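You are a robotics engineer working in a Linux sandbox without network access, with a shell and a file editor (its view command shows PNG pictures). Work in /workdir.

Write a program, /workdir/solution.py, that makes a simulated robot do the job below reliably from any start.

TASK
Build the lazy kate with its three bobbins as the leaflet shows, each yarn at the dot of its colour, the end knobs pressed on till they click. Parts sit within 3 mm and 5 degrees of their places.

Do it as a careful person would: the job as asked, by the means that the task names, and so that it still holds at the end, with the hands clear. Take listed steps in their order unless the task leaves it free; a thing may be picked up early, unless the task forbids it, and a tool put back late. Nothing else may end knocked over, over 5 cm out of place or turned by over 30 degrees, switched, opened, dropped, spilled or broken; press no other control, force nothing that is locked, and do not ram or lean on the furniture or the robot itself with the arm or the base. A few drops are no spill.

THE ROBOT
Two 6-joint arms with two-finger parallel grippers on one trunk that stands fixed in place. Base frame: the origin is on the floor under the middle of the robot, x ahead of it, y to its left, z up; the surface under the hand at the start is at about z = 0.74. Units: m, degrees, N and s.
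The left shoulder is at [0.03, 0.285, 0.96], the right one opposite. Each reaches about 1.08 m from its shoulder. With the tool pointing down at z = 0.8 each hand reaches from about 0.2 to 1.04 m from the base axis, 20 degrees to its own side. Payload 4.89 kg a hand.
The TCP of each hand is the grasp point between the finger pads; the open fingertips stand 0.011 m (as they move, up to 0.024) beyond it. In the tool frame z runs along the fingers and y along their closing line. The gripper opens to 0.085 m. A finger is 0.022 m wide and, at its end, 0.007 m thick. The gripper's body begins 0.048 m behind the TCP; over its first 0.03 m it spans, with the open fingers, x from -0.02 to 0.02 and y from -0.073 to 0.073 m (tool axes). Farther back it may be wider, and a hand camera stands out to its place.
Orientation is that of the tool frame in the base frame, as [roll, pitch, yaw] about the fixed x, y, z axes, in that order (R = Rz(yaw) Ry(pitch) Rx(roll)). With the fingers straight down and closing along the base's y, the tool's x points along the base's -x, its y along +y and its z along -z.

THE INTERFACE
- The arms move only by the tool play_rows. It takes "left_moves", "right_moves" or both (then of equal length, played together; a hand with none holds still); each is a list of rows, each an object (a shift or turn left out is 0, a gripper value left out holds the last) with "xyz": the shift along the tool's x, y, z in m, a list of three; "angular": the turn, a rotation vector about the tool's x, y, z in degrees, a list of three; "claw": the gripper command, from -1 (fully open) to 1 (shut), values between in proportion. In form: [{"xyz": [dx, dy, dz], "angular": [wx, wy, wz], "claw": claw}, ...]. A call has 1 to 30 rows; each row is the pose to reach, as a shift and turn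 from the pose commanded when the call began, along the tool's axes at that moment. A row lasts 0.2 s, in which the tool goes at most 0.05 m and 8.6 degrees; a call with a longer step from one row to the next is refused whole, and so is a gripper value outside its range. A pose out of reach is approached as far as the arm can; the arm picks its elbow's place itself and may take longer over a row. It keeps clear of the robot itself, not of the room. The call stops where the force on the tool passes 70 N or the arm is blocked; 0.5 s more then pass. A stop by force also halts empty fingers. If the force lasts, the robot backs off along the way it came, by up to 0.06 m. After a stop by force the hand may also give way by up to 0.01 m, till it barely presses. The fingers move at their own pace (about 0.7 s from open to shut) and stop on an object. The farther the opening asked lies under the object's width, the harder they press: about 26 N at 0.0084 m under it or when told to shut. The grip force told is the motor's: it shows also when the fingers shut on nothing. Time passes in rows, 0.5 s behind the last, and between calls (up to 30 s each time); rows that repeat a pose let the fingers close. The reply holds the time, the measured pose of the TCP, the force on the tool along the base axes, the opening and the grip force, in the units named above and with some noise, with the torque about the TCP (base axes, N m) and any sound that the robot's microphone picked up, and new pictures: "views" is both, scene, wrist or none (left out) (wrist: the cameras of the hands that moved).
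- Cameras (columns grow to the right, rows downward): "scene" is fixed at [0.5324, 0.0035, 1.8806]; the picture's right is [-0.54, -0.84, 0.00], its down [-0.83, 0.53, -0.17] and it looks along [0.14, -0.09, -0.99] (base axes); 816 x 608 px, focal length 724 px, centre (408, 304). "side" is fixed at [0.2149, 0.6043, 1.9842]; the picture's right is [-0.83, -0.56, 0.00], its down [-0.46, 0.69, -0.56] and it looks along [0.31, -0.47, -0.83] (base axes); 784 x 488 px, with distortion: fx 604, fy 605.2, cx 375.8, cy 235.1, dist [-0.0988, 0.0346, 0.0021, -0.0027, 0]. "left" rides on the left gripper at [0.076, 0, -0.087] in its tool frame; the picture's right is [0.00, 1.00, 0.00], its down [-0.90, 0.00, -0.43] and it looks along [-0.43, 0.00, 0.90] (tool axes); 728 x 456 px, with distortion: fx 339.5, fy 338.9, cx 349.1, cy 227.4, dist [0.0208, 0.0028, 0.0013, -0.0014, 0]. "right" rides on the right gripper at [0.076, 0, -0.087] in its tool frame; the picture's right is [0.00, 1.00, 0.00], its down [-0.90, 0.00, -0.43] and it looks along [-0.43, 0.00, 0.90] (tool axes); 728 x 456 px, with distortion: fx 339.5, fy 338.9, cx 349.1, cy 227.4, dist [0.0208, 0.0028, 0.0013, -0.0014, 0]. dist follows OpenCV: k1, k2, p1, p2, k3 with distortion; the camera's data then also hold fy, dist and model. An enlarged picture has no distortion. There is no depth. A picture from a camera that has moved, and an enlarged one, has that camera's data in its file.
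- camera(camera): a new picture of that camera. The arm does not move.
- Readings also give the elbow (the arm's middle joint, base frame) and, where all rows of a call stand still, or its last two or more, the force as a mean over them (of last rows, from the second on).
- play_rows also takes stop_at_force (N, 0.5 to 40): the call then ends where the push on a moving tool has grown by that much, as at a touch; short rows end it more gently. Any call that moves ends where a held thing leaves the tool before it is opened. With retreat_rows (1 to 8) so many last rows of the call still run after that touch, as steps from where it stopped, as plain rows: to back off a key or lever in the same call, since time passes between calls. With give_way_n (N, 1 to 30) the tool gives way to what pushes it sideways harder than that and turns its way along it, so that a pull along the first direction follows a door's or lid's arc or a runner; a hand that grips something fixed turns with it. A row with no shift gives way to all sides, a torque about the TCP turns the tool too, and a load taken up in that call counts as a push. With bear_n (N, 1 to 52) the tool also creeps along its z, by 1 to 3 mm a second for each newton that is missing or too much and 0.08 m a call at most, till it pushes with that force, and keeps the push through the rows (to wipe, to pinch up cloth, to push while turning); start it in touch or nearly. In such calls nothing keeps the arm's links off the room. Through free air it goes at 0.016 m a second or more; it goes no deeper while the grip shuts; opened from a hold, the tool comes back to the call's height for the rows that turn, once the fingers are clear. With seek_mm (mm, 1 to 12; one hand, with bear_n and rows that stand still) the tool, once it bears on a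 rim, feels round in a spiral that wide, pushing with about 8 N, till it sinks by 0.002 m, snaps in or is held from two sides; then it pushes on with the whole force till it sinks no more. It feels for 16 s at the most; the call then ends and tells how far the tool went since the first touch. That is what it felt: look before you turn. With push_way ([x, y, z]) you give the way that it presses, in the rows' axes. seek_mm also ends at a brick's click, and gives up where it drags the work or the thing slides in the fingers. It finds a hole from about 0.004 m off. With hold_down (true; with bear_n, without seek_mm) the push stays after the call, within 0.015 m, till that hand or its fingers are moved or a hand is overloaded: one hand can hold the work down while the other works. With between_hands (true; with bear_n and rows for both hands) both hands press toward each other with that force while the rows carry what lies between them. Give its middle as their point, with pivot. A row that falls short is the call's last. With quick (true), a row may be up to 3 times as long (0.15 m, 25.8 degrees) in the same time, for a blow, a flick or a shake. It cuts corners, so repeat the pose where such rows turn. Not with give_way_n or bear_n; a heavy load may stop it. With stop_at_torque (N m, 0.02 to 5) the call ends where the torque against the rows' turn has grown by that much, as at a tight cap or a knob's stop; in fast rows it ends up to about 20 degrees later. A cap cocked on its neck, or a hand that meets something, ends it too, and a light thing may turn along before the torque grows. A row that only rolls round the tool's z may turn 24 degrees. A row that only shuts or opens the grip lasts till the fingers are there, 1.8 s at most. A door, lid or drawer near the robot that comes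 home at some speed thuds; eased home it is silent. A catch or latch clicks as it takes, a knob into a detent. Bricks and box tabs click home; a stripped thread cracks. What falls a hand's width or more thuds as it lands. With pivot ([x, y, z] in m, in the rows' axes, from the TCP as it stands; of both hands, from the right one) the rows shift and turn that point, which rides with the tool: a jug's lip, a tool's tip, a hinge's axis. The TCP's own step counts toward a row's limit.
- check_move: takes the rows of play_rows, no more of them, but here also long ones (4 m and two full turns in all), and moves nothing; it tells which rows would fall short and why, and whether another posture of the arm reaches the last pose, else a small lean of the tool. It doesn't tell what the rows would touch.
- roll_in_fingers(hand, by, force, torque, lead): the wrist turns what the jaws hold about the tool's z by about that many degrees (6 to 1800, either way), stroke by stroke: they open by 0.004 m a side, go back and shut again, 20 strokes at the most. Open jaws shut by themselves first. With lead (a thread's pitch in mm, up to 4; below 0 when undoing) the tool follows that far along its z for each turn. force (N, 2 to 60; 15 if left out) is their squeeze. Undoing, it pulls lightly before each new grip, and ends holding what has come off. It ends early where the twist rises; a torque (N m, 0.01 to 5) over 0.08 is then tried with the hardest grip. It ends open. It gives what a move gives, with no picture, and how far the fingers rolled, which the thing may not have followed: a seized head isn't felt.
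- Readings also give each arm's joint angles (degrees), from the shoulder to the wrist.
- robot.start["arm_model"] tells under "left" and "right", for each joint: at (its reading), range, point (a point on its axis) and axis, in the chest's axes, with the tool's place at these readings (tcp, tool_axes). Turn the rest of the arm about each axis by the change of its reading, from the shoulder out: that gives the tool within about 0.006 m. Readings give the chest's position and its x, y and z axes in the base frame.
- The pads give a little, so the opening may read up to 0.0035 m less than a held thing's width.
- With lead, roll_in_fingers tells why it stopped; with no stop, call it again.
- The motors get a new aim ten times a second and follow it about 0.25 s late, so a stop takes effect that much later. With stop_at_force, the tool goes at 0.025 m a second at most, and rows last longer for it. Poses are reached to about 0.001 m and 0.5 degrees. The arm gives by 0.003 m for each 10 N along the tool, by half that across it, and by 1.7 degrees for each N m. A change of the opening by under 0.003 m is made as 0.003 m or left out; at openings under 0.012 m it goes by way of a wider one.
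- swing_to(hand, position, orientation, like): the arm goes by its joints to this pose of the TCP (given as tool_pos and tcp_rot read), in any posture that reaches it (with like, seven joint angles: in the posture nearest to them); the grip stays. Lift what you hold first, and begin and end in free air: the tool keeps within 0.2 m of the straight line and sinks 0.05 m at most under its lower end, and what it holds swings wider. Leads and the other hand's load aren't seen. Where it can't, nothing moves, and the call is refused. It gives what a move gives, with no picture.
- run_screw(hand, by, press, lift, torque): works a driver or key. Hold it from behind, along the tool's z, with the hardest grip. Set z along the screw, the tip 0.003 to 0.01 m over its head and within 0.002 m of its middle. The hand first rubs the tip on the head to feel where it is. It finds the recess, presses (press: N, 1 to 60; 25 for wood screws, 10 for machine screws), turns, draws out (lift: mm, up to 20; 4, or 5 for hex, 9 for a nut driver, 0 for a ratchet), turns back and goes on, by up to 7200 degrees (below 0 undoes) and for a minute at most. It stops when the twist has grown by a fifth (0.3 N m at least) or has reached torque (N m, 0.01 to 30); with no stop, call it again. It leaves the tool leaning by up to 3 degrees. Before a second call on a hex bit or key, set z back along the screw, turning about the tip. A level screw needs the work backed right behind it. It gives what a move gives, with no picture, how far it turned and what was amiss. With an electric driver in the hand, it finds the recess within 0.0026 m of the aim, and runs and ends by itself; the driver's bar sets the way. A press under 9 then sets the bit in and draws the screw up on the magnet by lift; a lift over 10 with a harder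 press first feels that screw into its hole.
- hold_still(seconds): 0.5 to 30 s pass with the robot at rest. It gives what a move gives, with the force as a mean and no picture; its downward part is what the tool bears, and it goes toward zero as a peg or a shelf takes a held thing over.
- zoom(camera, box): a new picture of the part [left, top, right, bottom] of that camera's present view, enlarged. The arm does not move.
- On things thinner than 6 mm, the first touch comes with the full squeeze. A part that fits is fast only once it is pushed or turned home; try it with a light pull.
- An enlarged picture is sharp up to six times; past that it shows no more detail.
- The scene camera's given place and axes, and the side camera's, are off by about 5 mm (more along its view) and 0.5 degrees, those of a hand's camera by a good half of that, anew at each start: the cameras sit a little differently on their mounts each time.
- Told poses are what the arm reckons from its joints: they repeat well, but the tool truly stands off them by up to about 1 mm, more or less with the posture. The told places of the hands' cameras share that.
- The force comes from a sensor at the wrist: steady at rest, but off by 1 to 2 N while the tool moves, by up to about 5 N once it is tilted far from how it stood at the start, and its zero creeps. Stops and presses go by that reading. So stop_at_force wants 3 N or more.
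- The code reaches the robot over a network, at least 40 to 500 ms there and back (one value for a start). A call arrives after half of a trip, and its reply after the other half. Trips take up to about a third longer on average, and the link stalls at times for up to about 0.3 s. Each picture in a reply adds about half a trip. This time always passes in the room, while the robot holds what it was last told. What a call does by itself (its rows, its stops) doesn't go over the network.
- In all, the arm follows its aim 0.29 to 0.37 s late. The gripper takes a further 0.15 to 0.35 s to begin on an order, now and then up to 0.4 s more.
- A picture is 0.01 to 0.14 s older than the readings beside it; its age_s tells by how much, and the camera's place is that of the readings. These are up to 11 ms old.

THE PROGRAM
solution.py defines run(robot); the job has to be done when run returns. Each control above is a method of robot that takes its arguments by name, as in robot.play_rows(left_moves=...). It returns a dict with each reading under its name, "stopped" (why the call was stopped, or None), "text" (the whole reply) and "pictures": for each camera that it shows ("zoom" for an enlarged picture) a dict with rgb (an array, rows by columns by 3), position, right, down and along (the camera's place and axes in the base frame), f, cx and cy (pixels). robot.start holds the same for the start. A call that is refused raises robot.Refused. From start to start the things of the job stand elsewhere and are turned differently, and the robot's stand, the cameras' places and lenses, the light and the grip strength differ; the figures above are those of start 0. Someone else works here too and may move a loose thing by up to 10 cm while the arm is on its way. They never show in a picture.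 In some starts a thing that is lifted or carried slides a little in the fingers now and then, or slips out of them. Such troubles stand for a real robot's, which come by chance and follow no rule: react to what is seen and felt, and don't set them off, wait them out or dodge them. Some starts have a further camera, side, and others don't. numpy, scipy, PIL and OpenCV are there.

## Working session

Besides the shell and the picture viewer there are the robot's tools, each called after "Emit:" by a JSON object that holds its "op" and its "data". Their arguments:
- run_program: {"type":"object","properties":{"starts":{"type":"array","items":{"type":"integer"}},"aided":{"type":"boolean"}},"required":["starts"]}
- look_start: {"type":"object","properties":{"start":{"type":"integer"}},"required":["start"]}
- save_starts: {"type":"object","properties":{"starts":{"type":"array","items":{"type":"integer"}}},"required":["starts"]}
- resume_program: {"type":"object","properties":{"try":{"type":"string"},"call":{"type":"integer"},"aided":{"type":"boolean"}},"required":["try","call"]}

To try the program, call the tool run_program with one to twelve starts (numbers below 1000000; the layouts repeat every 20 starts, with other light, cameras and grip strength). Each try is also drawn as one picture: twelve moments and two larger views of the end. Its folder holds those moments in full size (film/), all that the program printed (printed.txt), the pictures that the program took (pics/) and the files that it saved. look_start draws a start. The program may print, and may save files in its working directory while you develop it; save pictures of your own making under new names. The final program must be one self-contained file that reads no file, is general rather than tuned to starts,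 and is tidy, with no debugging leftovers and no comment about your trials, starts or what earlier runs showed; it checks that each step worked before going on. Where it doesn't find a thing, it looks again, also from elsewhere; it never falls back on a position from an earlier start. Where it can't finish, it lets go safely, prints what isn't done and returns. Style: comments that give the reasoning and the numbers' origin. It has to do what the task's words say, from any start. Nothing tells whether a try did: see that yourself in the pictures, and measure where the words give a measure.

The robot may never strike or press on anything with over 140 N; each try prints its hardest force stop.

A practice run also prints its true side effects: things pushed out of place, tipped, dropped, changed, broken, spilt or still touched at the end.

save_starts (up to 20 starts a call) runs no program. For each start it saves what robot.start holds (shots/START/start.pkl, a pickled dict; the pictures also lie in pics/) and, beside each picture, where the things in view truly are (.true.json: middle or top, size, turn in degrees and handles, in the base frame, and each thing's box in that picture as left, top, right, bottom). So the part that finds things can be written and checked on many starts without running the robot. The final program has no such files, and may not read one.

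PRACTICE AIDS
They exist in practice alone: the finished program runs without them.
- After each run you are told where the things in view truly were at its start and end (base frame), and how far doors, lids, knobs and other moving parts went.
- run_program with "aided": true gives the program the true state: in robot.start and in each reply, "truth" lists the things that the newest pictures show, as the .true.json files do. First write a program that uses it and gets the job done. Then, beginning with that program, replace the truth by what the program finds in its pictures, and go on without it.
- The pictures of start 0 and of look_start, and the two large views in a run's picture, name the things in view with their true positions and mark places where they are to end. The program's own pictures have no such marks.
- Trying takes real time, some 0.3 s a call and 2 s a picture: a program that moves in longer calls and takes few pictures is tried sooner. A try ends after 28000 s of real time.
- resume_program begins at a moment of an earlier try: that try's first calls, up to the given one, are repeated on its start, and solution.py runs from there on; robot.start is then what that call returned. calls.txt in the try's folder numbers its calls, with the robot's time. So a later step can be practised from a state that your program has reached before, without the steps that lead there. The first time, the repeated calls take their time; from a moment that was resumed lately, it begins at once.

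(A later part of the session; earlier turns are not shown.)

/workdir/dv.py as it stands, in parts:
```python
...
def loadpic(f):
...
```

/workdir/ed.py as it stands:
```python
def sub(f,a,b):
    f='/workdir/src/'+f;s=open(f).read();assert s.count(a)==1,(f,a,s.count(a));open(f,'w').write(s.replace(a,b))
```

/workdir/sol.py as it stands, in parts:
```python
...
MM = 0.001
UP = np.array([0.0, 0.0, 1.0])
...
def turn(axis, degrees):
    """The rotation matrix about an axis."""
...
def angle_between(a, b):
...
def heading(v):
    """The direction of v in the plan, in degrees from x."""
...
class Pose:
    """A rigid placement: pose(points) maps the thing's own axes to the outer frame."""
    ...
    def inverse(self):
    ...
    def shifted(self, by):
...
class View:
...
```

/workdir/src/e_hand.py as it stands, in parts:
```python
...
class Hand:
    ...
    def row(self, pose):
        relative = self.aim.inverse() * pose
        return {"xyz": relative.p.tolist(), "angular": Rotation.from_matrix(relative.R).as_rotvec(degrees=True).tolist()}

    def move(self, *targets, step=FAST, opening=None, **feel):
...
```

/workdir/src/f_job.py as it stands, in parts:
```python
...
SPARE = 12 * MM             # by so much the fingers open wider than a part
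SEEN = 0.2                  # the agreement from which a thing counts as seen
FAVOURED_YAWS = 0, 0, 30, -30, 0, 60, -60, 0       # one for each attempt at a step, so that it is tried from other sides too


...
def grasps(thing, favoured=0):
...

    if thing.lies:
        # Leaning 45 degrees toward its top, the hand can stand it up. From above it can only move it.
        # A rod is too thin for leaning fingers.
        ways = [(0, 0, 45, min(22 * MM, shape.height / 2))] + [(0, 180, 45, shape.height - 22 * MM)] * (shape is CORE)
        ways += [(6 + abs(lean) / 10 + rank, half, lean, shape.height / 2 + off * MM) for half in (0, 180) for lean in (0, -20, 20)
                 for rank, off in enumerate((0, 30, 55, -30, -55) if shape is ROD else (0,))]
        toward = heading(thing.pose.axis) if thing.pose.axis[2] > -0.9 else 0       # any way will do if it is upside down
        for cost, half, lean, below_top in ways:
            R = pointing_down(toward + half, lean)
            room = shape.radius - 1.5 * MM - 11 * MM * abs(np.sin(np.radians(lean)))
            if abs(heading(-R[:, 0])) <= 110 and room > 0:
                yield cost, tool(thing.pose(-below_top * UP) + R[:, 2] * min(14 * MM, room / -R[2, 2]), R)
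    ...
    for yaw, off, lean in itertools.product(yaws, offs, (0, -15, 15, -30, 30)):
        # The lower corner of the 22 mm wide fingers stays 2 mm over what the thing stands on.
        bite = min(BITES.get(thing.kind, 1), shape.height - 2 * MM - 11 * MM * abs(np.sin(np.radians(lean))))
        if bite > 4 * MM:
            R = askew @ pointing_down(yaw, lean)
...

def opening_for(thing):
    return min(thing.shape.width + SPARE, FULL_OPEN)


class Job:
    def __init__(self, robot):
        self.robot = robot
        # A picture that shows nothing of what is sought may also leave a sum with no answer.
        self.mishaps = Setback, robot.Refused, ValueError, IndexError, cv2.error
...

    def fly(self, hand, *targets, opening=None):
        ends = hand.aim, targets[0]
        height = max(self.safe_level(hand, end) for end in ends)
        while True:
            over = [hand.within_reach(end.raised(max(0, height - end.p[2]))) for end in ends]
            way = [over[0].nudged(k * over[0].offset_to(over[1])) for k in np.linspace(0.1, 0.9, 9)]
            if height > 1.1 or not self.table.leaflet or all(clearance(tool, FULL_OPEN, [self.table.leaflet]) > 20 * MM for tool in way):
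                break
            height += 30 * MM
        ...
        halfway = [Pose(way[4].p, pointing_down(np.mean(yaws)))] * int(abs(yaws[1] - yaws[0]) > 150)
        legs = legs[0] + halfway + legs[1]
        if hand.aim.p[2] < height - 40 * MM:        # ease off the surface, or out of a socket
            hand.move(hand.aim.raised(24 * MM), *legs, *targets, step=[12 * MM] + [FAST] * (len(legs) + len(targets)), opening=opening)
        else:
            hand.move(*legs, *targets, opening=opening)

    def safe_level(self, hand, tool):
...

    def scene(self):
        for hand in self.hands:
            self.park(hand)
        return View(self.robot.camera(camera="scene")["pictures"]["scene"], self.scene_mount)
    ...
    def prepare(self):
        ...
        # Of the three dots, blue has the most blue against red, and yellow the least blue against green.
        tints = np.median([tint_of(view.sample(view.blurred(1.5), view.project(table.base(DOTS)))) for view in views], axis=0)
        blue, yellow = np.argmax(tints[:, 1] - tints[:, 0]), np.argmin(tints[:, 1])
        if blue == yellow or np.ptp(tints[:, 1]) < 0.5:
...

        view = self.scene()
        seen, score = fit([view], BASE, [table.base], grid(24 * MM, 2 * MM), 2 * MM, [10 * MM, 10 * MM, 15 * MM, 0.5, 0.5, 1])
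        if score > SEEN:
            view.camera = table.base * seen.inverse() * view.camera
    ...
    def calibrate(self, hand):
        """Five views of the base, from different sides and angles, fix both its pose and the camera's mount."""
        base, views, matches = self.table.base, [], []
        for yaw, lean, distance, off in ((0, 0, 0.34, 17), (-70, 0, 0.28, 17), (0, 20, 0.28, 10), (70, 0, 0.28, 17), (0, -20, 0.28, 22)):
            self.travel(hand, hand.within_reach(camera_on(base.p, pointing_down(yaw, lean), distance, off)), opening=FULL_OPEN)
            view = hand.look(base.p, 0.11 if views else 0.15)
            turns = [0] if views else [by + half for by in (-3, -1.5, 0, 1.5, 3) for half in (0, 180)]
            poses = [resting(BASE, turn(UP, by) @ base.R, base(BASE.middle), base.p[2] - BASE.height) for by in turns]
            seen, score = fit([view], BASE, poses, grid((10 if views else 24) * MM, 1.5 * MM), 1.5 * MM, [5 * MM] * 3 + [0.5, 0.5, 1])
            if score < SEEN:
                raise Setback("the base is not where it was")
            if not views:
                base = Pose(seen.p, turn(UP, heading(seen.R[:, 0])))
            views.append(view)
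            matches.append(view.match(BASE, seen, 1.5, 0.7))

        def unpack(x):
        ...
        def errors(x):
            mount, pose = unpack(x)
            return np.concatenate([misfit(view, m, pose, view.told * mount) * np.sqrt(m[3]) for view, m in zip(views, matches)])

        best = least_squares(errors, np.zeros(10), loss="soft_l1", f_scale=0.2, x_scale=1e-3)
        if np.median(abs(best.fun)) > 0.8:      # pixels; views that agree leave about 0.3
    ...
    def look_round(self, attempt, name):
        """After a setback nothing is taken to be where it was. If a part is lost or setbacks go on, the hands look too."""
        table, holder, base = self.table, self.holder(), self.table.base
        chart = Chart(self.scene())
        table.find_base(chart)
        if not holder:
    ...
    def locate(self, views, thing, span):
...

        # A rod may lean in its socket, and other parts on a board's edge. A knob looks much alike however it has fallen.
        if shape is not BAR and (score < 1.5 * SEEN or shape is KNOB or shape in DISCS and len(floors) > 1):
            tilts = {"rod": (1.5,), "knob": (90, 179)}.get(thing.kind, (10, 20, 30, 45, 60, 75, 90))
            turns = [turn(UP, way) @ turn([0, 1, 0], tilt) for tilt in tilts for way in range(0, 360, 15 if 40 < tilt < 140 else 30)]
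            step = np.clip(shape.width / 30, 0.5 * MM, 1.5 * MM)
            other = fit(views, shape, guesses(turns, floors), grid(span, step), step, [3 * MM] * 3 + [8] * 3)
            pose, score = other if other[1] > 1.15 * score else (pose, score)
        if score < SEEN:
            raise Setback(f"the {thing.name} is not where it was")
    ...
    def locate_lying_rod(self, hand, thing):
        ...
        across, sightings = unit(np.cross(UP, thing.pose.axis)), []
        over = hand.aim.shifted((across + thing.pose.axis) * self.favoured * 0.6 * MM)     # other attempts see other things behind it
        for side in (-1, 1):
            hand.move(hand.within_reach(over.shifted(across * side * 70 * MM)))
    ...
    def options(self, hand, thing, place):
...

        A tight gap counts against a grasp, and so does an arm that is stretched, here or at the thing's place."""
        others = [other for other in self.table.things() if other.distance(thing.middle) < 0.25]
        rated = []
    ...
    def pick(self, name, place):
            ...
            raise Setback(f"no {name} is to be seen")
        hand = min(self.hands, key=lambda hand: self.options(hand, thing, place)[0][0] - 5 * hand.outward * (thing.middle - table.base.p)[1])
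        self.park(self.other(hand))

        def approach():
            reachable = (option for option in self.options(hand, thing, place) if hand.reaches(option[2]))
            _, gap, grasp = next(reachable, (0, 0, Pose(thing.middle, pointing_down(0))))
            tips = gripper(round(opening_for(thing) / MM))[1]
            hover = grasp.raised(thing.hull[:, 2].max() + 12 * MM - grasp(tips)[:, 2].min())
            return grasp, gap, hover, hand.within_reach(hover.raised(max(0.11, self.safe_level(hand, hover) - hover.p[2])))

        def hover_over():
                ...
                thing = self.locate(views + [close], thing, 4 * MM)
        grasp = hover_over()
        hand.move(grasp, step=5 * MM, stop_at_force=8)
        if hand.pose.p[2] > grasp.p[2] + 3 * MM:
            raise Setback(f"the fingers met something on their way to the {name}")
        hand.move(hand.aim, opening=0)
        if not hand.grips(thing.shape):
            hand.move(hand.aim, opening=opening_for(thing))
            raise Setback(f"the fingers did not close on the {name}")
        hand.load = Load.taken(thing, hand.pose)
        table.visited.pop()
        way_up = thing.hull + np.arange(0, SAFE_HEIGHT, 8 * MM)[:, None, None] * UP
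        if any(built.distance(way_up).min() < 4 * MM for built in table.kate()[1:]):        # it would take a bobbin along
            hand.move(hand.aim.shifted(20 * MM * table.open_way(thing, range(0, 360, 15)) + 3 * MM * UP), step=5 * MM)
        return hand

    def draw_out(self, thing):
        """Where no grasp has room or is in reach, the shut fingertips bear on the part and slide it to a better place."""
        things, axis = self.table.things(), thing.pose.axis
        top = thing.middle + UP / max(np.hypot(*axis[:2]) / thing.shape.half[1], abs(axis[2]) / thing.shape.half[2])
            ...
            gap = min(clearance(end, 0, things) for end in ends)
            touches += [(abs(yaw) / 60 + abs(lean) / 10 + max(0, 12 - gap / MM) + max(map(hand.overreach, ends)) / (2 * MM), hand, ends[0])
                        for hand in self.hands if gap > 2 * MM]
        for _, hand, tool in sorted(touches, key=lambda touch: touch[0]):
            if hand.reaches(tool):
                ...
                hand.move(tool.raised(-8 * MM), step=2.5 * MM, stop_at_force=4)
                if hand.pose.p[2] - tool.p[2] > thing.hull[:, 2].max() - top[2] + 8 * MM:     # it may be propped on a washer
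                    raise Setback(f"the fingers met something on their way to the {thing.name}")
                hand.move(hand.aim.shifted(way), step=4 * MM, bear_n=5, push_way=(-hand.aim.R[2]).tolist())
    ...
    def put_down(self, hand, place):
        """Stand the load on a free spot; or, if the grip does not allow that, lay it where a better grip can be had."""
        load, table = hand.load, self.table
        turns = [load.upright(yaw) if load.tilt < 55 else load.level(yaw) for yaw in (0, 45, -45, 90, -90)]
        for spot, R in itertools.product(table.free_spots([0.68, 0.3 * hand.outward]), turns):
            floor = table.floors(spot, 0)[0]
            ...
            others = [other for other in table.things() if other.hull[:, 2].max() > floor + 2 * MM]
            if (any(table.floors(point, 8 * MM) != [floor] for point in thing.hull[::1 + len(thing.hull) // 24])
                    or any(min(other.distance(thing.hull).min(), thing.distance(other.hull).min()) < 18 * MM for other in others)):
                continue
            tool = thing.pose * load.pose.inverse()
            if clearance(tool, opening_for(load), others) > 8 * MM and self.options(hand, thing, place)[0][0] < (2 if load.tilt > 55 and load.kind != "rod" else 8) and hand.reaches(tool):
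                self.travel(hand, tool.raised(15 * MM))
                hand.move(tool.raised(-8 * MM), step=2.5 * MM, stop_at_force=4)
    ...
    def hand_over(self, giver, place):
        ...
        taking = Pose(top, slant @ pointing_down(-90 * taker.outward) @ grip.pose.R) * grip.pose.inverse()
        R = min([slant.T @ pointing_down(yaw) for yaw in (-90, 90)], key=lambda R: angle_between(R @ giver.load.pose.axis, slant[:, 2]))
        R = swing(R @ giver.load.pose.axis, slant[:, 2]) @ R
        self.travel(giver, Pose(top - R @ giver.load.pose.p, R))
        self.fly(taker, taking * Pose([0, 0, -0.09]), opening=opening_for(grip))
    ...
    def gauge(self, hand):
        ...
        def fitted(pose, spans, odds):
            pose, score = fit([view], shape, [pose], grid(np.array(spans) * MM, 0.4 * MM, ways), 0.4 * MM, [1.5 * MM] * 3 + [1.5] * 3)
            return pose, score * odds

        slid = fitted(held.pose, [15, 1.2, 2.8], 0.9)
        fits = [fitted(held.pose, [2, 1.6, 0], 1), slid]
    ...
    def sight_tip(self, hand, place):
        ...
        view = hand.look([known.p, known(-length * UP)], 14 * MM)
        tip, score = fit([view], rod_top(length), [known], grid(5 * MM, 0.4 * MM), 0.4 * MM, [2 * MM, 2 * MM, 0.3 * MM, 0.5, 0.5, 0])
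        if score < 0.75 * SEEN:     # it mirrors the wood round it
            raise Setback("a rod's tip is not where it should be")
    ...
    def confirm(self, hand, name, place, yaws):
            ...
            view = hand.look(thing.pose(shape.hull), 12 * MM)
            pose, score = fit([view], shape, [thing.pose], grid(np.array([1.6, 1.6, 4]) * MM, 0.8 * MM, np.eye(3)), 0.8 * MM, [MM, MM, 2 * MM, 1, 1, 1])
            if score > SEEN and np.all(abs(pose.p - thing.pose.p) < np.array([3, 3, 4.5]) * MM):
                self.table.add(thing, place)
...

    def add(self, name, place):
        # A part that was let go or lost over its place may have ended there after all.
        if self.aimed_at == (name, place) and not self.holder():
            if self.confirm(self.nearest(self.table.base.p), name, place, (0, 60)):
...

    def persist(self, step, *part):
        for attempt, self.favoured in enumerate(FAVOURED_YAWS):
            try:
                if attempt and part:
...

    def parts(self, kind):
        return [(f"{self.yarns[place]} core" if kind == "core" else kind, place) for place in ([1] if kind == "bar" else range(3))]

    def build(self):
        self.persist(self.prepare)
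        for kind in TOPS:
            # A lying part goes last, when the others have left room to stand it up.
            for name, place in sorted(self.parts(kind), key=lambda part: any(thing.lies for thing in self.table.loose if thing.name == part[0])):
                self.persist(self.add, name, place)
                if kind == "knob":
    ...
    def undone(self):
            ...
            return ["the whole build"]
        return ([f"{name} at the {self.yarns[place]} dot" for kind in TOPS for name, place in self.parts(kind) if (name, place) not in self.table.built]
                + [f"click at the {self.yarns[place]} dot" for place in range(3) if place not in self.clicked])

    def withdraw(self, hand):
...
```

```bash
cd /workdir && python - <<'E'
from ed import sub
sub('e_hand.py','''        return {"xyz": relative.p.tolist(), "angular": Rotation.from_matrix(relative.R).as_rotvec(degrees=True).tolist()}
''','''        angular = Rotation.from_matrix(relative.R).as_rotvec(degrees=True)
        return {"xyz": relative.p.tolist(), "angular": angular.tolist()}
''')
J='f_job.py'
sub(J,'''SEEN = 0.2                  # the agreement from which a thing counts as seen
FAVOURED_YAWS = 0, 0, 30, -30, 0, 60, -60, 0       # one for each attempt at a step, so that it is tried from other sides too
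''','''SEEN = 0.2                  # the agreement from which a thing counts as seen; wood grain alone gives half of that
FAVOURED_YAWS = 0, 0, 30, -30, 0, 60, -60, 0       # one for each attempt at a step, to try it from other sides too
''')
sub(J,'''    if thing.lies:
        # Leaning 45 degrees toward its top, the hand can stand it up. From above it can only move it.
        # A rod is too thin for leaning fingers.
        ways = [(0, 0, 45, min(22 * MM, shape.height / 2))] + [(0, 180, 45, shape.height - 22 * MM)] * (shape is CORE)
        ways += [(6 + abs(lean) / 10 + rank, half, lean, shape.height / 2 + off * MM) for half in (0, 180) for lean in (0, -20, 20)
                 for rank, off in enumerate((0, 30, 55, -30, -55) if shape is ROD else (0,))]
        toward = heading(thing.pose.axis) if thing.pose.axis[2] > -0.9 else 0       # any way will do if it is upside down
        for cost, half, lean, below_top in ways:
            R = pointing_down(toward + half, lean)
            room = shape.radius - 1.5 * MM - 11 * MM * abs(np.sin(np.radians(lean)))
''','''    def corner(lean):
        """How far a leaning finger's corner hangs below the middle of its tip."""
        return HALF_FINGER * abs(np.sin(np.radians(lean)))

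    if thing.lies:
        # Leaning 45 degrees toward its top, the hand can stand it up. From above it can only move it.
        # A rod is too thin for leaning fingers.
        ways = [(0, 0, 45, min(22 * MM, shape.height / 2))] + [(0, 180, 45, shape.height - 22 * MM)] * (shape is CORE)
        ways += [(6 + abs(lean) / 10 + rank, half, lean, shape.height / 2 + off * MM)
                 for half in (0, 180) for lean in (0, -20, 20)
                 for rank, off in enumerate((0, 30, 55, -30, -55) if shape is ROD else (0,))]
        toward = heading(thing.pose.axis) if thing.pose.axis[2] > -0.9 else 0       # upside down, any way will do
        for cost, half, lean, below_top in ways:
            R = pointing_down(toward + half, lean)
            room = shape.radius - 1.5 * MM - corner(lean)
''')
sub(J,'''        # The lower corner of the 22 mm wide fingers stays 2 mm over what the thing stands on.
        bite = min(BITES.get(thing.kind, 1), shape.height - 2 * MM - 11 * MM * abs(np.sin(np.radians(lean))))
''','''        # The fingers' lower corner stays 2 mm over what the thing stands on.
        bite = min(BITES.get(thing.kind, 1), shape.height - 2 * MM - corner(lean))
''')
sub(J,'''def opening_for(thing):
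    return min(thing.shape.width + SPARE, FULL_OPEN)


class Job:
''','''def opening_for(thing):
    return min(thing.shape.width + SPARE, FULL_OPEN)


class Job:
    """The whole build, with both hands."""

''')
sub(J,'''    def fly(self, hand, *targets, opening=None):
        ends = hand.aim, targets[0]
''','''    def fly(self, hand, *targets, opening=None):
        """The same, wherever the other hand is. The way rises until it clears the leaflet too."""
        ends, leaflet = (hand.aim, targets[0]), self.table.leaflet
''')
sub(J,'''            if height > 1.1 or not self.table.leaflet or all(clearance(tool, FULL_OPEN, [self.table.leaflet]) > 20 * MM for tool in way):
''','''            if height > 1.1 or not leaflet or all(clearance(tool, FULL_OPEN, [leaflet]) > 20 * MM for tool in way):
''')
sub(J,'''        legs = legs[0] + halfway + legs[1]
        if hand.aim.p[2] < height - 40 * MM:        # ease off the surface, or out of a socket
            hand.move(hand.aim.raised(24 * MM), *legs, *targets, step=[12 * MM] + [FAST] * (len(legs) + len(targets)), opening=opening)
        else:
            hand.move(*legs, *targets, opening=opening)
''','''        legs = [*legs[0], *halfway, *legs[1], *targets]
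        if hand.aim.p[2] < height - 40 * MM:        # ease off the surface, or out of a socket
            hand.move(hand.aim.raised(24 * MM), *legs, step=[12 * MM] + [FAST] * len(legs), opening=opening)
        else:
            hand.move(*legs, opening=opening)
''')
sub(J,'''    def scene(self):
''','''    def scene(self):
        """The scene camera's view, with both arms out of it."""
''')
sub(J,'''        tints = np.median([tint_of(view.sample(view.blurred(1.5), view.project(table.base(DOTS)))) for view in views], axis=0)
''','''        dots = table.base(DOTS)
        tints = np.median([tint_of(view.sample(view.blurred(1.5), view.project(dots))) for view in views], axis=0)
''')
sub(J,'''        view = self.scene()
        seen, score = fit([view], BASE, [table.base], grid(24 * MM, 2 * MM), 2 * MM, [10 * MM, 10 * MM, 15 * MM, 0.5, 0.5, 1])
''','''        # The scene camera's told place and axes are off by about 5 mm and 0.5 degrees, which is 10 mm at the table.
        view, doubt = self.scene(), [10 * MM, 10 * MM, 15 * MM, 0.5, 0.5, 1]
        seen, score = fit([view], BASE, [table.base], grid(24 * MM, 2 * MM), 2 * MM, doubt)
''')
sub(J,'''        base, views, matches = self.table.base, [], []
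        for yaw, lean, distance, off in ((0, 0, 0.34, 17), (-70, 0, 0.28, 17), (0, 20, 0.28, 10), (70, 0, 0.28, 17), (0, -20, 0.28, 22)):
            self.travel(hand, hand.within_reach(camera_on(base.p, pointing_down(yaw, lean), distance, off)), opening=FULL_OPEN)
            view = hand.look(base.p, 0.11 if views else 0.15)
            turns = [0] if views else [by + half for by in (-3, -1.5, 0, 1.5, 3) for half in (0, 180)]
            poses = [resting(BASE, turn(UP, by) @ base.R, base(BASE.middle), base.p[2] - BASE.height) for by in turns]
            seen, score = fit([view], BASE, poses, grid((10 if views else 24) * MM, 1.5 * MM), 1.5 * MM, [5 * MM] * 3 + [0.5, 0.5, 1])
            if score < SEEN:
                raise Setback("the base is not where it was")
            if not views:
''','''        base, views, matches = self.table.base, [], []
        for yaw, lean, off in ((0, 0, 17), (-70, 0, 17), (0, 20, 10), (70, 0, 17), (0, -20, 22)):
            first = not views       # it is taken from farther off and searched more widely, as the base is unsure yet
            tool = camera_on(base.p, pointing_down(yaw, lean), 0.34 if first else 0.28, off)
            self.travel(hand, hand.within_reach(tool), opening=FULL_OPEN)
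            view = hand.look(base.p, 0.15 if first else 0.11)
            turns = [by + half for by in (-3, -1.5, 0, 1.5, 3) for half in (0, 180)] if first else [0]
            poses = [resting(BASE, turn(UP, by) @ base.R, base(BASE.middle), base.p[2] - BASE.height) for by in turns]
            shifts = grid((24 if first else 10) * MM, 1.5 * MM)
            seen, score = fit([view], BASE, poses, shifts, 1.5 * MM, [5 * MM] * 3 + [0.5, 0.5, 1])
            if score < SEEN:
                raise Setback("the base is not where it was")
            if first:
''')
sub(J,'''            return np.concatenate([misfit(view, m, pose, view.told * mount) * np.sqrt(m[3]) for view, m in zip(views, matches)])
''','''            return np.concatenate([misfit(view, m, pose, view.told * mount) * np.sqrt(m[3])
                                   for view, m in zip(views, matches)])
''')
sub(J,'''        """After a setback nothing is taken to be where it was. If a part is lost or setbacks go on, the hands look too."""
''','''        """After a setback nothing is taken to be where it was.

        The scene camera looks first. If it misses a part, or if the setbacks go on, the hands look too."""
''')
sub(J,'''        if shape is not BAR and (score < 1.5 * SEEN or shape is KNOB or shape in DISCS and len(floors) > 1):''','''        if shape is not BAR and (score < 1.5 * SEEN or shape is KNOB or shape in DISCS and len(floors) > 1):''')
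sub(J,'''        # A rod may lean in its socket, and other parts on a board's edge. A knob looks much alike however it has fallen.
''','''        # A rod may lean in its socket, and other parts on a board's edge. A knob looks much alike however it lies.
''')
sub(J,'''            turns = [turn(UP, way) @ turn([0, 1, 0], tilt) for tilt in tilts for way in range(0, 360, 15 if 40 < tilt < 140 else 30)]
''','''            turns = [turn(UP, way) @ turn([0, 1, 0], tilt)
                     for tilt in tilts for way in range(0, 360, 15 if 40 < tilt < 140 else 30)]
''')
sub(J,'''            pose, score = other if other[1] > 1.15 * score else (pose, score)
''','''            if other[1] > 1.15 * score:     # so many more guesses fit a little better by chance alone
                pose, score = other
''')
sub(J,'''        over = hand.aim.shifted((across + thing.pose.axis) * self.favoured * 0.6 * MM)     # other attempts see other things behind it
''','''        # Each attempt looks from elsewhere, and so has other things behind the rod.
        over = hand.aim.shifted((across + thing.pose.axis) * self.favoured * 0.6 * MM)
''')
sub(J,'''        A tight gap counts against a grasp, and so does an arm that is stretched, here or at the thing's place."""
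''','''        A gap under 7 mm counts against a grasp, and so does an arm that is stretched, here or at the thing's place."""
''')
sub(J,'''        hand = min(self.hands, key=lambda hand: self.options(hand, thing, place)[0][0] - 5 * hand.outward * (thing.middle - table.base.p)[1])
''','''        leftward = (thing.middle - table.base.p)[1]     # all else alike, each hand serves its own side
        hand = min(self.hands, key=lambda hand: self.options(hand, thing, place)[0][0] - 5 * hand.outward * leftward)
''')
sub(J,'''        def approach():
''','''        def approach():
            """The best grasp that is in reach, its gap, and the poses just over it and high over it."""
''')
sub(J,'''            return grasp, gap, hover, hand.within_reach(hover.raised(max(0.11, self.safe_level(hand, hover) - hover.p[2])))
''','''            high = hover.raised(max(0.11, self.safe_level(hand, hover) - hover.p[2]))
            return grasp, gap, hover, hand.within_reach(high)
''')
sub(J,'''        grasp = hover_over()
        hand.move(grasp, step=5 * MM, stop_at_force=8)
        if hand.pose.p[2] > grasp.p[2] + 3 * MM:
            raise Setback(f"the fingers met something on their way to the {name}")
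        hand.move(hand.aim, opening=0)
        if not hand.grips(thing.shape):
            hand.move(hand.aim, opening=opening_for(thing))
            raise Setback(f"the fingers did not close on the {name}")
        hand.load = Load.taken(thing, hand.pose)
        table.visited.pop()
        way_up = thing.hull + np.arange(0, SAFE_HEIGHT, 8 * MM)[:, None, None] * UP
        if any(built.distance(way_up).min() < 4 * MM for built in table.kate()[1:]):        # it would take a bobbin along
            hand.move(hand.aim.shifted(20 * MM * table.open_way(thing, range(0, 360, 15)) + 3 * MM * UP), step=5 * MM)
        return hand

    def draw_out(self, thing):
        """Where no grasp has room or is in reach, the shut fingertips bear on the part and slide it to a better place."""
''','''        self.grip(hand, thing, hover_over())
        return hand

    def grip(self, hand, thing, grasp):
        """Feel the way down to the grasp, and shut the fingers on the thing."""
        table = self.table
        hand.move(grasp, step=5 * MM, stop_at_force=8)
        if hand.pose.p[2] > grasp.p[2] + 3 * MM:
            raise Setback(f"the fingers met something on their way to the {thing.name}")
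        hand.move(hand.aim, opening=0)
        if not hand.grips(thing.shape):
            hand.move(hand.aim, opening=opening_for(thing))
            raise Setback(f"the fingers did not close on the {thing.name}")
        hand.load = Load.taken(thing, hand.pose)
        table.visited.pop()
        # A part that has fallen close to a bobbin is first moved aside, or it would take the bobbin up with it.
        way_up = thing.hull + np.arange(0, SAFE_HEIGHT, 8 * MM)[:, None, None] * UP
        if any(built.distance(way_up).min() < 4 * MM for built in table.kate()[1:]):
            hand.move(hand.aim.shifted(20 * MM * table.open_way(thing, range(0, 360, 15)) + 3 * MM * UP), step=5 * MM)

    def draw_out(self, thing):
        """Where no grasp has room or is in reach, the shut fingertips bear on the part and slide it into the open."""
''')
sub(J,'''            touches += [(abs(yaw) / 60 + abs(lean) / 10 + max(0, 12 - gap / MM) + max(map(hand.overreach, ends)) / (2 * MM), hand, ends[0])
                        for hand in self.hands if gap > 2 * MM]
''','''            cost = abs(yaw) / 60 + abs(lean) / 10 + max(0, 12 - gap / MM)
            if gap > 2 * MM:
                touches += [(cost + max(map(hand.overreach, ends)) / (2 * MM), hand, ends[0]) for hand in self.hands]
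''')
sub(J,'''                if hand.pose.p[2] - tool.p[2] > thing.hull[:, 2].max() - top[2] + 8 * MM:     # it may be propped on a washer
''','''                # The part may lie propped on a washer, and so be met that much sooner.
                if hand.pose.p[2] - tool.p[2] > thing.hull[:, 2].max() - top[2] + 8 * MM:
''')
sub(J,'''        """Stand the load on a free spot; or, if the grip does not allow that, lay it where a better grip can be had."""
        load, table = hand.load, self.table
        turns = [load.upright(yaw) if load.tilt < 55 else load.level(yaw) for yaw in (0, 45, -45, 90, -90)]
''','''        """Stand the load on a free spot; or, if the grip does not allow that, lay it where a better one can be had."""
        load, table = hand.load, self.table
        turns = [load.upright(yaw) if load.tilt < 55 else load.level(yaw) for yaw in (0, 45, -45, 90, -90)]
        worst = 2 if load.tilt > 55 and load.kind != "rod" else 8       # only a grasp rated under 6 stands it up
''')
sub(J,'''            if (any(table.floors(point, 8 * MM) != [floor] for point in thing.hull[::1 + len(thing.hull) // 24])
                    or any(min(other.distance(thing.hull).min(), thing.distance(other.hull).min()) < 18 * MM for other in others)):
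                continue
            tool = thing.pose * load.pose.inverse()
            if clearance(tool, opening_for(load), others) > 8 * MM and self.options(hand, thing, place)[0][0] < (2 if load.tilt > 55 and load.kind != "rod" else 8) and hand.reaches(tool):
''','''            gaps = (min(other.distance(thing.hull).min(), thing.distance(other.hull).min()) for other in others)
            tool = thing.pose * load.pose.inverse()
            if (all(table.floors(point, 8 * MM) == [floor] for point in thing.hull[::1 + len(thing.hull) // 24])
                    and all(gap >= 18 * MM for gap in gaps)
                    and clearance(tool, opening_for(load), others) > 8 * MM
                    and self.options(hand, thing, place)[0][0] < worst
                    and hand.reaches(tool)):
''')
sub(J,'''        R = min([slant.T @ pointing_down(yaw) for yaw in (-90, 90)], key=lambda R: angle_between(R @ giver.load.pose.axis, slant[:, 2]))
''','''        R = min([slant.T @ pointing_down(yaw) for yaw in (-90, 90)],
                key=lambda R: angle_between(R @ giver.load.pose.axis, slant[:, 2]))
''')
sub(J,'''            pose, score = fit([view], shape, [pose], grid(np.array(spans) * MM, 0.4 * MM, ways), 0.4 * MM, [1.5 * MM] * 3 + [1.5] * 3)
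            return pose, score * odds

''','''            shifts = grid(np.array(spans) * MM, 0.4 * MM, ways)
            pose, score = fit([view], shape, [pose], shifts, 0.4 * MM, [1.5 * MM] * 3 + [1.5] * 3)
            return pose, score * odds

        # Mostly it sits as it was taken. So "slid" and "tipped" have to fit clearly better to be believed.
''')
sub(J,'''        tip, score = fit([view], rod_top(length), [known], grid(5 * MM, 0.4 * MM), 0.4 * MM, [2 * MM, 2 * MM, 0.3 * MM, 0.5, 0.5, 0])
''','''        doubt = [2 * MM, 2 * MM, 0.3 * MM, 0.5, 0.5, 0]
        tip, score = fit([view], rod_top(length), [known], grid(5 * MM, 0.4 * MM), 0.4 * MM, doubt)
''')
sub(J,'''            pose, score = fit([view], shape, [thing.pose], grid(np.array([1.6, 1.6, 4]) * MM, 0.8 * MM, np.eye(3)), 0.8 * MM, [MM, MM, 2 * MM, 1, 1, 1])
''','''            shifts = grid(np.array([1.6, 1.6, 4]) * MM, 0.8 * MM, np.eye(3))
            pose, score = fit([view], shape, [thing.pose], shifts, 0.8 * MM, [MM, MM, 2 * MM, 1, 1, 1])
            # The task allows 3 mm. Heights are judged less well, but a part that hangs on its rod is 9 mm off or more.
''')
sub(J,'''    def add(self, name, place):
''','''    def add(self, name, place):
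        """Fetch one part, build it in, and see that it sits."""
''')
sub(J,'''    def persist(self, step, *part):
''','''    def persist(self, step, *part):
        """Try a step until it works, with a fresh look round after each setback."""
''')
sub(J,'''    def parts(self, kind):
        return [(f"{self.yarns[place]} core" if kind == "core" else kind, place) for place in ([1] if kind == "bar" else range(3))]
''','''    def parts(self, kind):
        """One layer's parts as (name, place)."""
        places = [1] if kind == "bar" else range(3)
        return [(f"{self.yarns[place]} core" if kind == "core" else kind, place) for place in places]
''')
sub(J,'''            for name, place in sorted(self.parts(kind), key=lambda part: any(thing.lies for thing in self.table.loose if thing.name == part[0])):
''','''            toppled = {thing.name for thing in self.table.loose if thing.lies}
            for name, place in sorted(self.parts(kind), key=lambda part: part[0] in toppled):
''')
sub(J,'''        return ([f"{name} at the {self.yarns[place]} dot" for kind in TOPS for name, place in self.parts(kind) if (name, place) not in self.table.built]
                + [f"click at the {self.yarns[place]} dot" for place in range(3) if place not in self.clicked])
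''','''        left = [part for kind in TOPS for part in self.parts(kind) if part not in self.table.built]
        left += [("click", place) for place in range(3) if place not in self.clicked]
        return [f"{name} at the {self.yarns[place]} dot" for name, place in left]
''')
E
python build.py && python -c "import sol" && for f in src/[a-y]_*.py; do awk -v f=$f '{ if (length($0)>120) print f":"NR": "length($0)": "$0 }' $f; done; cat t_mock.py
```

```text
from dv import *
import sys,os
os.makedirs('/tmp/mock',exist_ok=True)
src=open('sol.py').read();S=int(sys.argv[1])
start=pickle.load(open(f'shots/{S}/start.pkl','rb'));scene=loadpic(sorted(glob.glob(f'runs/004_start{S}/pics/*_scene.png'))[-1]);tr=truth(S)
exec(src)
class Robot:
    class Refused(Exception):pass
    def __init__(s):
        s.start=start;s.r={k:v for k,v in start.items() if k!='pictures'};s.r['text']='heard: snap';s.r['stopped']=None;s.t=0
    def play_rows(s,**k):
        side='left' if 'left_moves' in k else 'right';rows=k[side+'_moves'];assert 0<len(rows)<=30
        P=Pose(s.r[side+'_tool_pos'],Rotation.from_euler('xyz',s.r[side+'_tcp_rot'],degrees=True).as_matrix());last=P
        for r in rows:
            Q=P*Pose(r['xyz'],Rotation.from_rotvec(r['angular'],degrees=True).as_matrix());d=last.offset_to(Q);assert np.linalg.norm(d[:3])<=.05 and np.degrees(np.linalg.norm(d[3:]))<=8.6;last=Q
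            w_=Q([0,0,-.242])-[.06,.42*(1 if side=='left' else -1),.96];s.far=max(getattr(s,'far',0),np.linalg.norm(w_))
            if np.linalg.norm(w_)>.906: LOG('FAR',round(np.linalg.norm(w_),3))
            if 'claw' in r:
                w=(1-r['claw'])/2*.085;s.r[side+'_width']=w if w>0 else max(0,s.r[side+'_width']-SPARE)
        s.t+=len(rows)*.2+1;s.r['time']=round(s.t,1)
        s.r[side+'_tool_pos']=Q.p;s.r[side+'_tcp_rot']=Rotation.from_matrix(Q.R).as_euler('xyz',degrees=True);return dict(s.r)
    def hold_still(s,seconds): return dict(s.r)
    def check_move(s,**k): return {'text':'ok'}
    def camera(s,camera): return {'pictures':{camera:scene if camera=='scene' else start['pictures'][camera]}}
    def zoom(s,camera,box): return {'pictures':{'zoom':start['pictures'][camera]}}
real=fit
def fit(views,shape,poses,shifts,step,doubt):
    poses=list(poses)
    if views[0].size[0]==scene['rgb'].shape[1] and views[0].camera.p[2]>1.5: return real(views,shape,poses,shifts,step,doubt)
    return poses[len(poses)//2],0.6
def cal(s,h):
    t=[t for t in tr if 'base' in t['name']][0];Q=turn(UP,t['yaw']);s.table.base=Pose(np.r_[t['centre'][:2],0.772]+Q@[0,0.006,0],Q)
    v=View(scene);p,_=real([v],BASE,[s.table.base],grid(.024,.002),.002,[.01,.01,.015,.5,.5,1]);v.camera=s.table.base*p.inverse()*v.camera
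    return [v]
Job.calibrate=cal
Job.locate=lambda s,v,t,span:t
_new=clearance
def old(tool, opening, things):
    boxes, points = gripper(round(opening / MM))
    points = tool(points)
    things = [thing for thing in things if thing.hull[:, 2].max() > points[:, 2].min()]
    if not things:
        return 1.0
    hulls = tool.inverse()(np.concatenate([thing.hull for thing in things]))
    return min([thing.distance(points).min() for thing in things] + [box.distance(hulls - at.p).min() for box, at in boxes])
if len(sys.argv)>2: clearance=old
os.chdir('/tmp/mock');exec(open('/workdir/src/z_log.py').read().replace("'log.txt'",f"'log{S}{sys.argv[2] if len(sys.argv)>2 else str()}.txt'"))
R=Robot();run(R);print(S,R.t,R.far,time.process_time())
```

```bash
cd /workdir && python - <<'E'
from ed import sub
sub('f_job.py','''            # The task allows 3 mm. Heights are judged less well, but a part that hangs on its rod is 9 mm off or more.
''','''            # The task allows 3 mm. Heights are judged less well: 4.5 mm is half of the thinnest layer.
''')
E
python build.py
sed -e "s/open('sol.py')/open(os.environ['SRC'])/" -e "s/side='left' if 'left_moves' in k else 'right';rows/print(repr({a:(np.round([r['xyz']+r['angular']+[r.get('claw',9)] for r in b],6).tolist() if a.endswith('moves') else b) for a,b in k.items()}));side='left' if 'left_moves' in k else 'right';rows/" -e "s/s.r\['text'\]='heard: snap'/s.r['text']='heard: snap'/" t_mock.py > t_mock3.py
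for S in 1 8 9 19; do (SRC=sol_pretidy.py python t_mock3.py $S > /tmp/a$S.txt 2>&1 &  SRC=sol.py python t_mock3.py $S > /tmp/b$S.txt 2>&1; wait); wc -l /tmp/a$S.txt /tmp/b$S.txt | head -2; diff <(head -n -1 /tmp/a$S.txt) <(head -n -1 /tmp/b$S.txt) | wc -l; tail -n 2 /tmp/b$S.txt | cut -c1-200; done; cat t_f.py | head -40; cat t_s.py | head -30
```

```text
   186 /tmp/a1.txt
   186 /tmp/b1.txt
0
The lazy kate is built.
1 520.2000000000002 0.8930551711194227 28.439118138
   186 /tmp/a8.txt
   186 /tmp/b8.txt
0
The lazy kate is built.
8 521.8000000000001 0.8992932128091692 44.282253009
   179 /tmp/a9.txt
   179 /tmp/b9.txt
0
The lazy kate is built.
9 507.00000000000017 0.8928989727077664 26.057873132
   174 /tmp/a19.txt
   174 /tmp/b19.txt
0
The lazy kate is built.
19 493.8000000000002 0.8911085452355686 36.887670262
from t_b import *
def events(run):
    """(scene file, built list, name, lacks) for every look_round on a disc"""
    L=open(f'runs/{run}/log.txt').read().split('\n');fs=sorted(glob.glob(f'runs/{run}/pics/*_scene.png'))
    adds=[];k=2;out=[]
    for i,l in enumerate(L):
        if l.startswith('== add'):
            a=tuple(eval(l[7:]))
            if a not in adds: adds.append(a)
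        if l.startswith('    look_round'):
            k+=1
            if k<len(fs) and SHAPES[adds[-1][0]] in DISCS:
                name=adds[-1][0];locs=[]
                for q in L[i+1:]:
                    if q.startswith('== add') and name not in q or q.startswith('!! DROP'): break
                    m=re.match(r'    locate %s \[(.*?)\] axis \[(.*?)\]'%name,q)
                    if m: locs.append((np.array(m.group(1).split(),float),np.array(m.group(2).split(),float)))
                out.append((fs[k],adds[:-1],name,locs))
    return out
if __name__=='__main__':
  import pickle;E=[]
  for run in sorted(glob.glob('runs/023_*')+glob.glob('runs/033_*')):
    run=run[5:];ev=events(run)
    if not ev: continue
    t,mount,fs=setup(run);before=View(loadpic(fs[2]),mount);seen=set()
    for f,built,name,locs in ev:
        t.built={(n,p):Pose(PLACES[p]+TOPS[n.split()[-1]]*UP) for n,p in built}
        c=Chart(View(loadpic(f),mount));t.survey(c)
        if t.lacks(name,0.3) and (name,len(built)) not in seen:
            seen.add((name,len(built)));E.append((run,f,built,name,locs))
            print(run,f[-13:-10],name,'need',t.missing(name),'seen',[(x.middle.round(3).tolist(),round(x.score,2)) for x in t.loose if x.name==name],'later',[(p.round(3).tolist(),round(angle_between(a,UP))) for p,a in locs[::2]][:3],flush=True)
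  pickle.dump(E,open('falls.pkl','wb'))
import glob,re,sys,collections,numpy as np
np.set_printoptions(precision=2,suppress=True,linewidth=200)
S=collections.defaultdict(list)
for pat in sys.argv[1:]:
  for f in sorted(glob.glob(f'runs/{pat}/log.txt')):
    kind='-';k=0;who=None;last=None
    for l in open(f):
        m=re.match(r"== add \['(?:\w+ )?(\w+)'",l)
        if m: kind=m[1];k=0
        m=re.match(r'    look (\w+)',l)
        if m:
            if last: S[last[0]].append(last[1:])
            last=None;who=m[1];k+=who=='pick'
        m=re.match(r'    fit (\w+) ([-\d.]+)',l)
        if m:
            key=(m[1]+(str(2-k%2) if m[1]=='locate' else ''),kind)
            last=(key,max(float(m[2]),last[1] if last and last[0]==key else -1),f[5:-8])
for k in sorted(S):
    v=sorted(S[k]);a=np.array([x[0] for x in v]);print(k,len(a),np.percentile(a,[5,25,50]),[(x[0],x[1][1:3]+'/'+x[1][9:]) for x in v[:4]])
```

```bash
cd /workdir && cat t_b.py | head -30; cat dv.py; cat t_lr.py | head -40; ls runs/039_start241/pics | head -30
```

```text
from lk import *
def setup(run):
    log=open(f'runs/{run}/log.txt').read()
    m=re.findall(r'calibrate \(.*array\(\[([^\]]*)\]\), (-?[\d.]+)\)',log)[-1]
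    base=Pose([float(x) for x in m[0].split(',')],turn(UP,float(m[1])))
    fs=sorted(glob.glob(f'runs/{run}/pics/*_scene.png'))
    t=Table();t.base=base;t.level=base.p[2]-BASE.height
    v=View(loadpic(fs[2]));seen,score=fit([v],BASE,[base],grid(24*MM,2*MM),2*MM,[10*MM,10*MM,15*MM,0.5,0.5,1])
    v.camera=base*seen.inverse()*v.camera;mount=v.told.inverse()*v.camera
    t.survey(Chart(v))
    return t,mount,fs
def propped(self,view,name):
    shape,found=SHAPES[name],[]
    for board,side,tilt in itertools.product(self.trays+self.kate()[:1],range(4),np.radians(range(35,90,5))):
        edge=board.pose*Pose(board.shape.middle,turn(UP,90*side))
        out=min(board.shape.height/np.tan(tilt),shape.width*np.cos(tilt))-shape.radius*np.cos(tilt)+shape.height/2*np.sin(tilt)
        if out>0:
            pose=resting(shape,edge.R@turn([0,1,0],np.degrees(tilt)),edge([board.shape.half[side%2]+out,0,0]),self.level)
            step=view.pixel_size(pose.p)
            found.append(Thing(name,*search([view],shape,[pose],grid([2*step,board.shape.half[1-side%2]],step,edge.R.T[:2]),step)))
    found.sort(key=lambda t:-t.score);kept=[]
    for t in found:
        if all(np.linalg.norm(t.middle-k.middle)>0.03 for k in kept): kept.append(t)
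    return kept[:3]
if __name__=='__main__':
  for s,name,p in ((160,'whorl',(0.717,-0.043,0.767)),(161,'flange',(0.596,0.016,0.767)),(165,'flange',(0.623,-0.019,0.765))):
    t,mount,fs=setup(f'023_start{s}')
    for f in (fs[2],fs[-2],fs[-1]):
        for nm in (name,'washer'):
            t0=time.time();r=propped(t,View(loadpic(f),mount),nm)
import numpy as np, cv2, json, pickle
from scipy.spatial.transform import Rotation as Rot
np.set_printoptions(precision=4,suppress=True,linewidth=200)
def loadpic(f):
    d=json.load(open(f.replace('.png','.json')));d['rgb']=cv2.imread(f)[:,:,::-1].copy();return d
class V:
    def __init__(s,d):
        s.rgb=d['rgb'];s.C=np.array(d['position'],float);s.A=np.array([d['right'],d['down'],d['along']],float).T
        s.f=np.array([d['f'],d.get('fy',d['f'])]);s.c=np.array([d['cx'],d['cy']]);s.dist=d.get('dist')
    def proj(s,P):
        q=(np.asarray(P)-s.C)@s.A;x=q[...,0]/q[...,2];y=q[...,1]/q[...,2]
        if s.dist is not None:
            k1,k2,p1,p2,k3=s.dist;r=x*x+y*y;g=1+r*(k1+r*(k2+r*k3))
            x,y=x*g+2*p1*x*y+p2*(r+2*x*x),y*g+p1*(r+2*y*y)+2*p2*x*y
        return np.stack([x,y],-1)*s.f+s.c
    def plane(s,uv,z):
        d=s.A@np.r_[(np.array(uv)-s.c)/s.f,1];return s.C+d*(z-s.C[2])/d[2]
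    def ortho(s,c,half,res,ex=(1,0,0),ey=(0,1,0)):
        g=np.arange(-half,half+1e-9,res);X,Y=np.meshgrid(g,g)
        uv=s.proj(np.array(c)+X[...,None]*np.array(ex)+Y[...,None]*np.array(ey)).astype(np.float32)
        return cv2.remap(s.rgb,uv[...,0],uv[...,1],cv2.INTER_CUBIC)
import glob,re
def truth(s):
    T={}
    for f in glob.glob(f'/workdir/shots/{s%20}/pics/*.true.json'):
        for t in json.load(open(f))['things']: T[(t['name'],tuple(t['centre']))]=t
    return list(T.values())
def draw(view,items,crop=None,k=1):
    im=cv2.resize(view.rgb[:,:,::-1].astype(np.uint8),None,fx=k,fy=k,interpolation=cv2.INTER_CUBIC);allp=[]
    for shape,pose in items:
        _,px,_=view.edges_of(shape,pose);allp.append(px)
        for u in px: cv2.circle(im,tuple(int(round(x*16)) for x in (u+0.5)*k-0.5),10,(0,255,0),-1,cv2.LINE_AA,4)
    if crop and len(np.concatenate(allp)):
        a=np.concatenate(allp)*k;lo=np.maximum(a.min(0)-crop,0).astype(int);hi=(a.max(0)+crop).astype(int);im=im[lo[1]:hi[1],lo[0]:hi[0]]
    return im
from lk import *
ims=[];lab=[]
fs=[f for s in (140,142,143,145,147,150) for f in sorted(glob.glob(f'runs/013_start{s}/pics/*_scene.png'))[-1:]]+[sorted(glob.glob(d+'/pics/*_scene.png'))[1] for d in sorted(glob.glob('runs/01[01]_start*'))]
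for f in fs:
    sc=View(loadpic(f));ch=Chart(sc);T=Table();T.leaflet=ch.leaflet(T.level);T.find_base(ch);T.survey(ch)
    t0=time.process_time();r=[t for t in T.loose if t.name=='rod' and t.lies];print([round(p[2],2) for p in ch.peaks('rod',2)],end='')
    print(f[5:18],f'{time.process_time()-t0:.1f}s',[(t.middle.round(3).tolist(),round(t.score,2)) for t in r],'sockets',[round(t.score,2) for t in T.loose if t.name=='rod' and not t.lies])
    if len(ims)<12:
        c=ch.chance['steel'][40:220,200:460]
        ims+=[cv2.resize(draw(sc,[(ROD,t.pose) for t in r]),(468,349)),cv2.resize(np.repeat((np.clip(c,0,1)*255).astype(np.uint8)[...,None],3,-1),None,fx=1.8,fy=1.8)];lab+=[f[5:18]]*2
mont(ims,'v/a.png',4,1,lab)
066_left.json
066_left.png
067_right.json
067_right.png
071_scene.json
071_scene.png
073_zoom.json
073_zoom.png
076_zoom.json
076_zoom.png
078_zoom.json
078_zoom.png
081_zoom.json
081_zoom.png
083_zoom.json
083_zoom.png
087_zoom.json
087_zoom.png
090_zoom.json
090_zoom.png
092_zoom.json
092_zoom.png
095_zoom.json
095_zoom.png
097_zoom.json
097_zoom.png
100_scene.json
100_scene.png
101_scene.json
101_scene.png
```

```bash
cd /workdir && cat > t_eq.py <<'E'
import sys,glob,re,pickle,json,importlib
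import numpy as np
from dv import loadpic
M=importlib.import_module(sys.argv[1]);globals().update({k:v for k,v in vars(M).items() if k[:2]!='__'})
np.set_printoptions(precision=6,suppress=True,linewidth=200)
def setup(run):
    log=open(f'runs/{run}/log.txt').read()
    m=re.findall(r'calibrate \(.*array\(\[([^\]]*)\]\), (-?[\d.]+)\)',log)[-1]
    base=Pose([float(x) for x in m[0].split(',')],turn(UP,float(m[1])))
    fs=sorted(glob.glob(f'runs/{run}/pics/*_scene.png'))
    t=Table();t.base=base;t.level=base.p[2]-BASE.height
    v=View(loadpic(fs[2]));seen,score=fit([v],BASE,[base],grid(24*MM,2*MM),2*MM,[10*MM,10*MM,15*MM,0.5,0.5,1])
    v.camera=base*seen.inverse()*v.camera;mount=v.told.inverse()*v.camera
    t.survey(Chart(v))
    return t,mount,fs
for run,f,built,name,locs in pickle.load(open('falls.pkl','rb'))[:8]:
    t,mount,fs=setup(run);before=View(loadpic(fs[2]),mount)
    t.built={(n,p):Pose(PLACES[p]+TOPS[n.split()[-1]]*UP) for n,p in built}
    c=Chart(View(loadpic(f),mount));t.find_base(c);t.survey(c);t.note(t.find_fallen(c,before,name))
    for x in t.loose: print(run,x.name,x.middle,round(x.score,6),t.open_way(x,range(0,360,45)))
    print(len(t.free_spots([0.7,0.3])))
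    t2=Table();t2.find_base(c);print(t2.base and t2.base.p)
for l in open('runs/039_start241/log.txt'):
    if 'look_round' in l: m=re.search(r'rod \[([^\]]*)\] [\d.]+ L',l);break
for f in ('092','095'):
    v=View(loadpic(f'runs/039_start241/pics/{f}_zoom.png'));c=v.at_height(v.camera.p+v.camera.axis,0.76)
    for yaw in range(0,180,18):
        try: print(streak(v,Thing('rod',resting(ROD,lying(yaw),c,0.756))))
        except Exception as e: print(type(e).__name__,e)
E
(python t_eq.py sol_pretidy > /tmp/a.txt 2>&1 & python t_eq.py sol > /tmp/b.txt 2>&1; wait); wc -l /tmp/a.txt; diff /tmp/a.txt /tmp/b.txt | wc -l; tail -22 /tmp/b.txt | cut -c1-170
cat > t_bg.py <<'E'
from sol import *
from dv import loadpic
import glob
rng=np.random.default_rng(0);out=[]
for f in sorted(glob.glob('runs/034_*/pics/*_zoom.png'))[::23]:
    v=View(loadpic(f));c=v.at_height(v.camera.p+v.camera.axis,0.74)
    if not 0.15<np.linalg.norm(c-v.camera.p)<0.4: continue
    for sh in (WASHER,WHORL,KNOB):
        p=resting(sh,np.eye(3),c+rng.uniform(-.05,.05,3),0.74)
        if v.contains(v.project(p(sh.hull))).all(): out.append(fit([v],sh,[p],grid(6*MM,MM),MM,[2*MM,2*MM,MM,1,1,3])[1])
print(len(out),np.percentile(out,[10,50,75,90,97]))
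E
python t_bg.py
```

```text
116 /tmp/a.txt
0
450
None
Setback the rod is not where it was
Setback the rod is not where it was
Setback the rod is not where it was
Setback the rod is not where it was
Setback the rod is not where it was
Setback the rod is not where it was
Setback the rod is not where it was
Setback the rod is not where it was
Setback the rod is not where it was
Setback the rod is not where it was
Setback the rod is not where it was
Setback the rod is not where it was
Setback the rod is not where it was
Setback the rod is not where it was
Setback the rod is not where it was
Setback the rod is not where it was
Setback the rod is not where it was
Setback the rod is not where it was
Setback the rod is not where it was
Setback the rod is not where it was
65 [0.0145 0.0616 0.0992 0.1174 0.1296]
```

```bash
cd /workdir && python - <<'E'
from ed import sub
sub('f_job.py','wood grain alone gives half of that','a fit to nothing gives half of that')
E
python build.py; cat > t_eq2.py <<'E'
import sys,glob,re,importlib
import numpy as np
from dv import loadpic
M=importlib.import_module(sys.argv[1]);globals().update({k:v for k,v in vars(M).items() if k[:2]!='__'})
L=open('runs/039_start241/log.txt').read();E=[np.array(eval(m)) for m in re.findall(r'streak (\[\[.*?\]\])',L)]
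for f in sorted(glob.glob('runs/039_start241/pics/*_zoom.png')):
    v=View(loadpic(f));e=E[0]
    try: print(f,streak(v,Thing('rod',resting(ROD,lying(heading(e[0]-e[1])),e.mean(0),e[0,2]-0.004))))
    except Exception as x: pass
E
python t_eq2.py sol_pretidy > /tmp/a.txt; python t_eq2.py sol > /tmp/b.txt; wc -l /tmp/b.txt; diff /tmp/a.txt /tmp/b.txt | wc -l; python build.py final; cp -r src src_042; cp solution.py sol_042_final.py
```

```text
50 /tmp/b.txt
0
```

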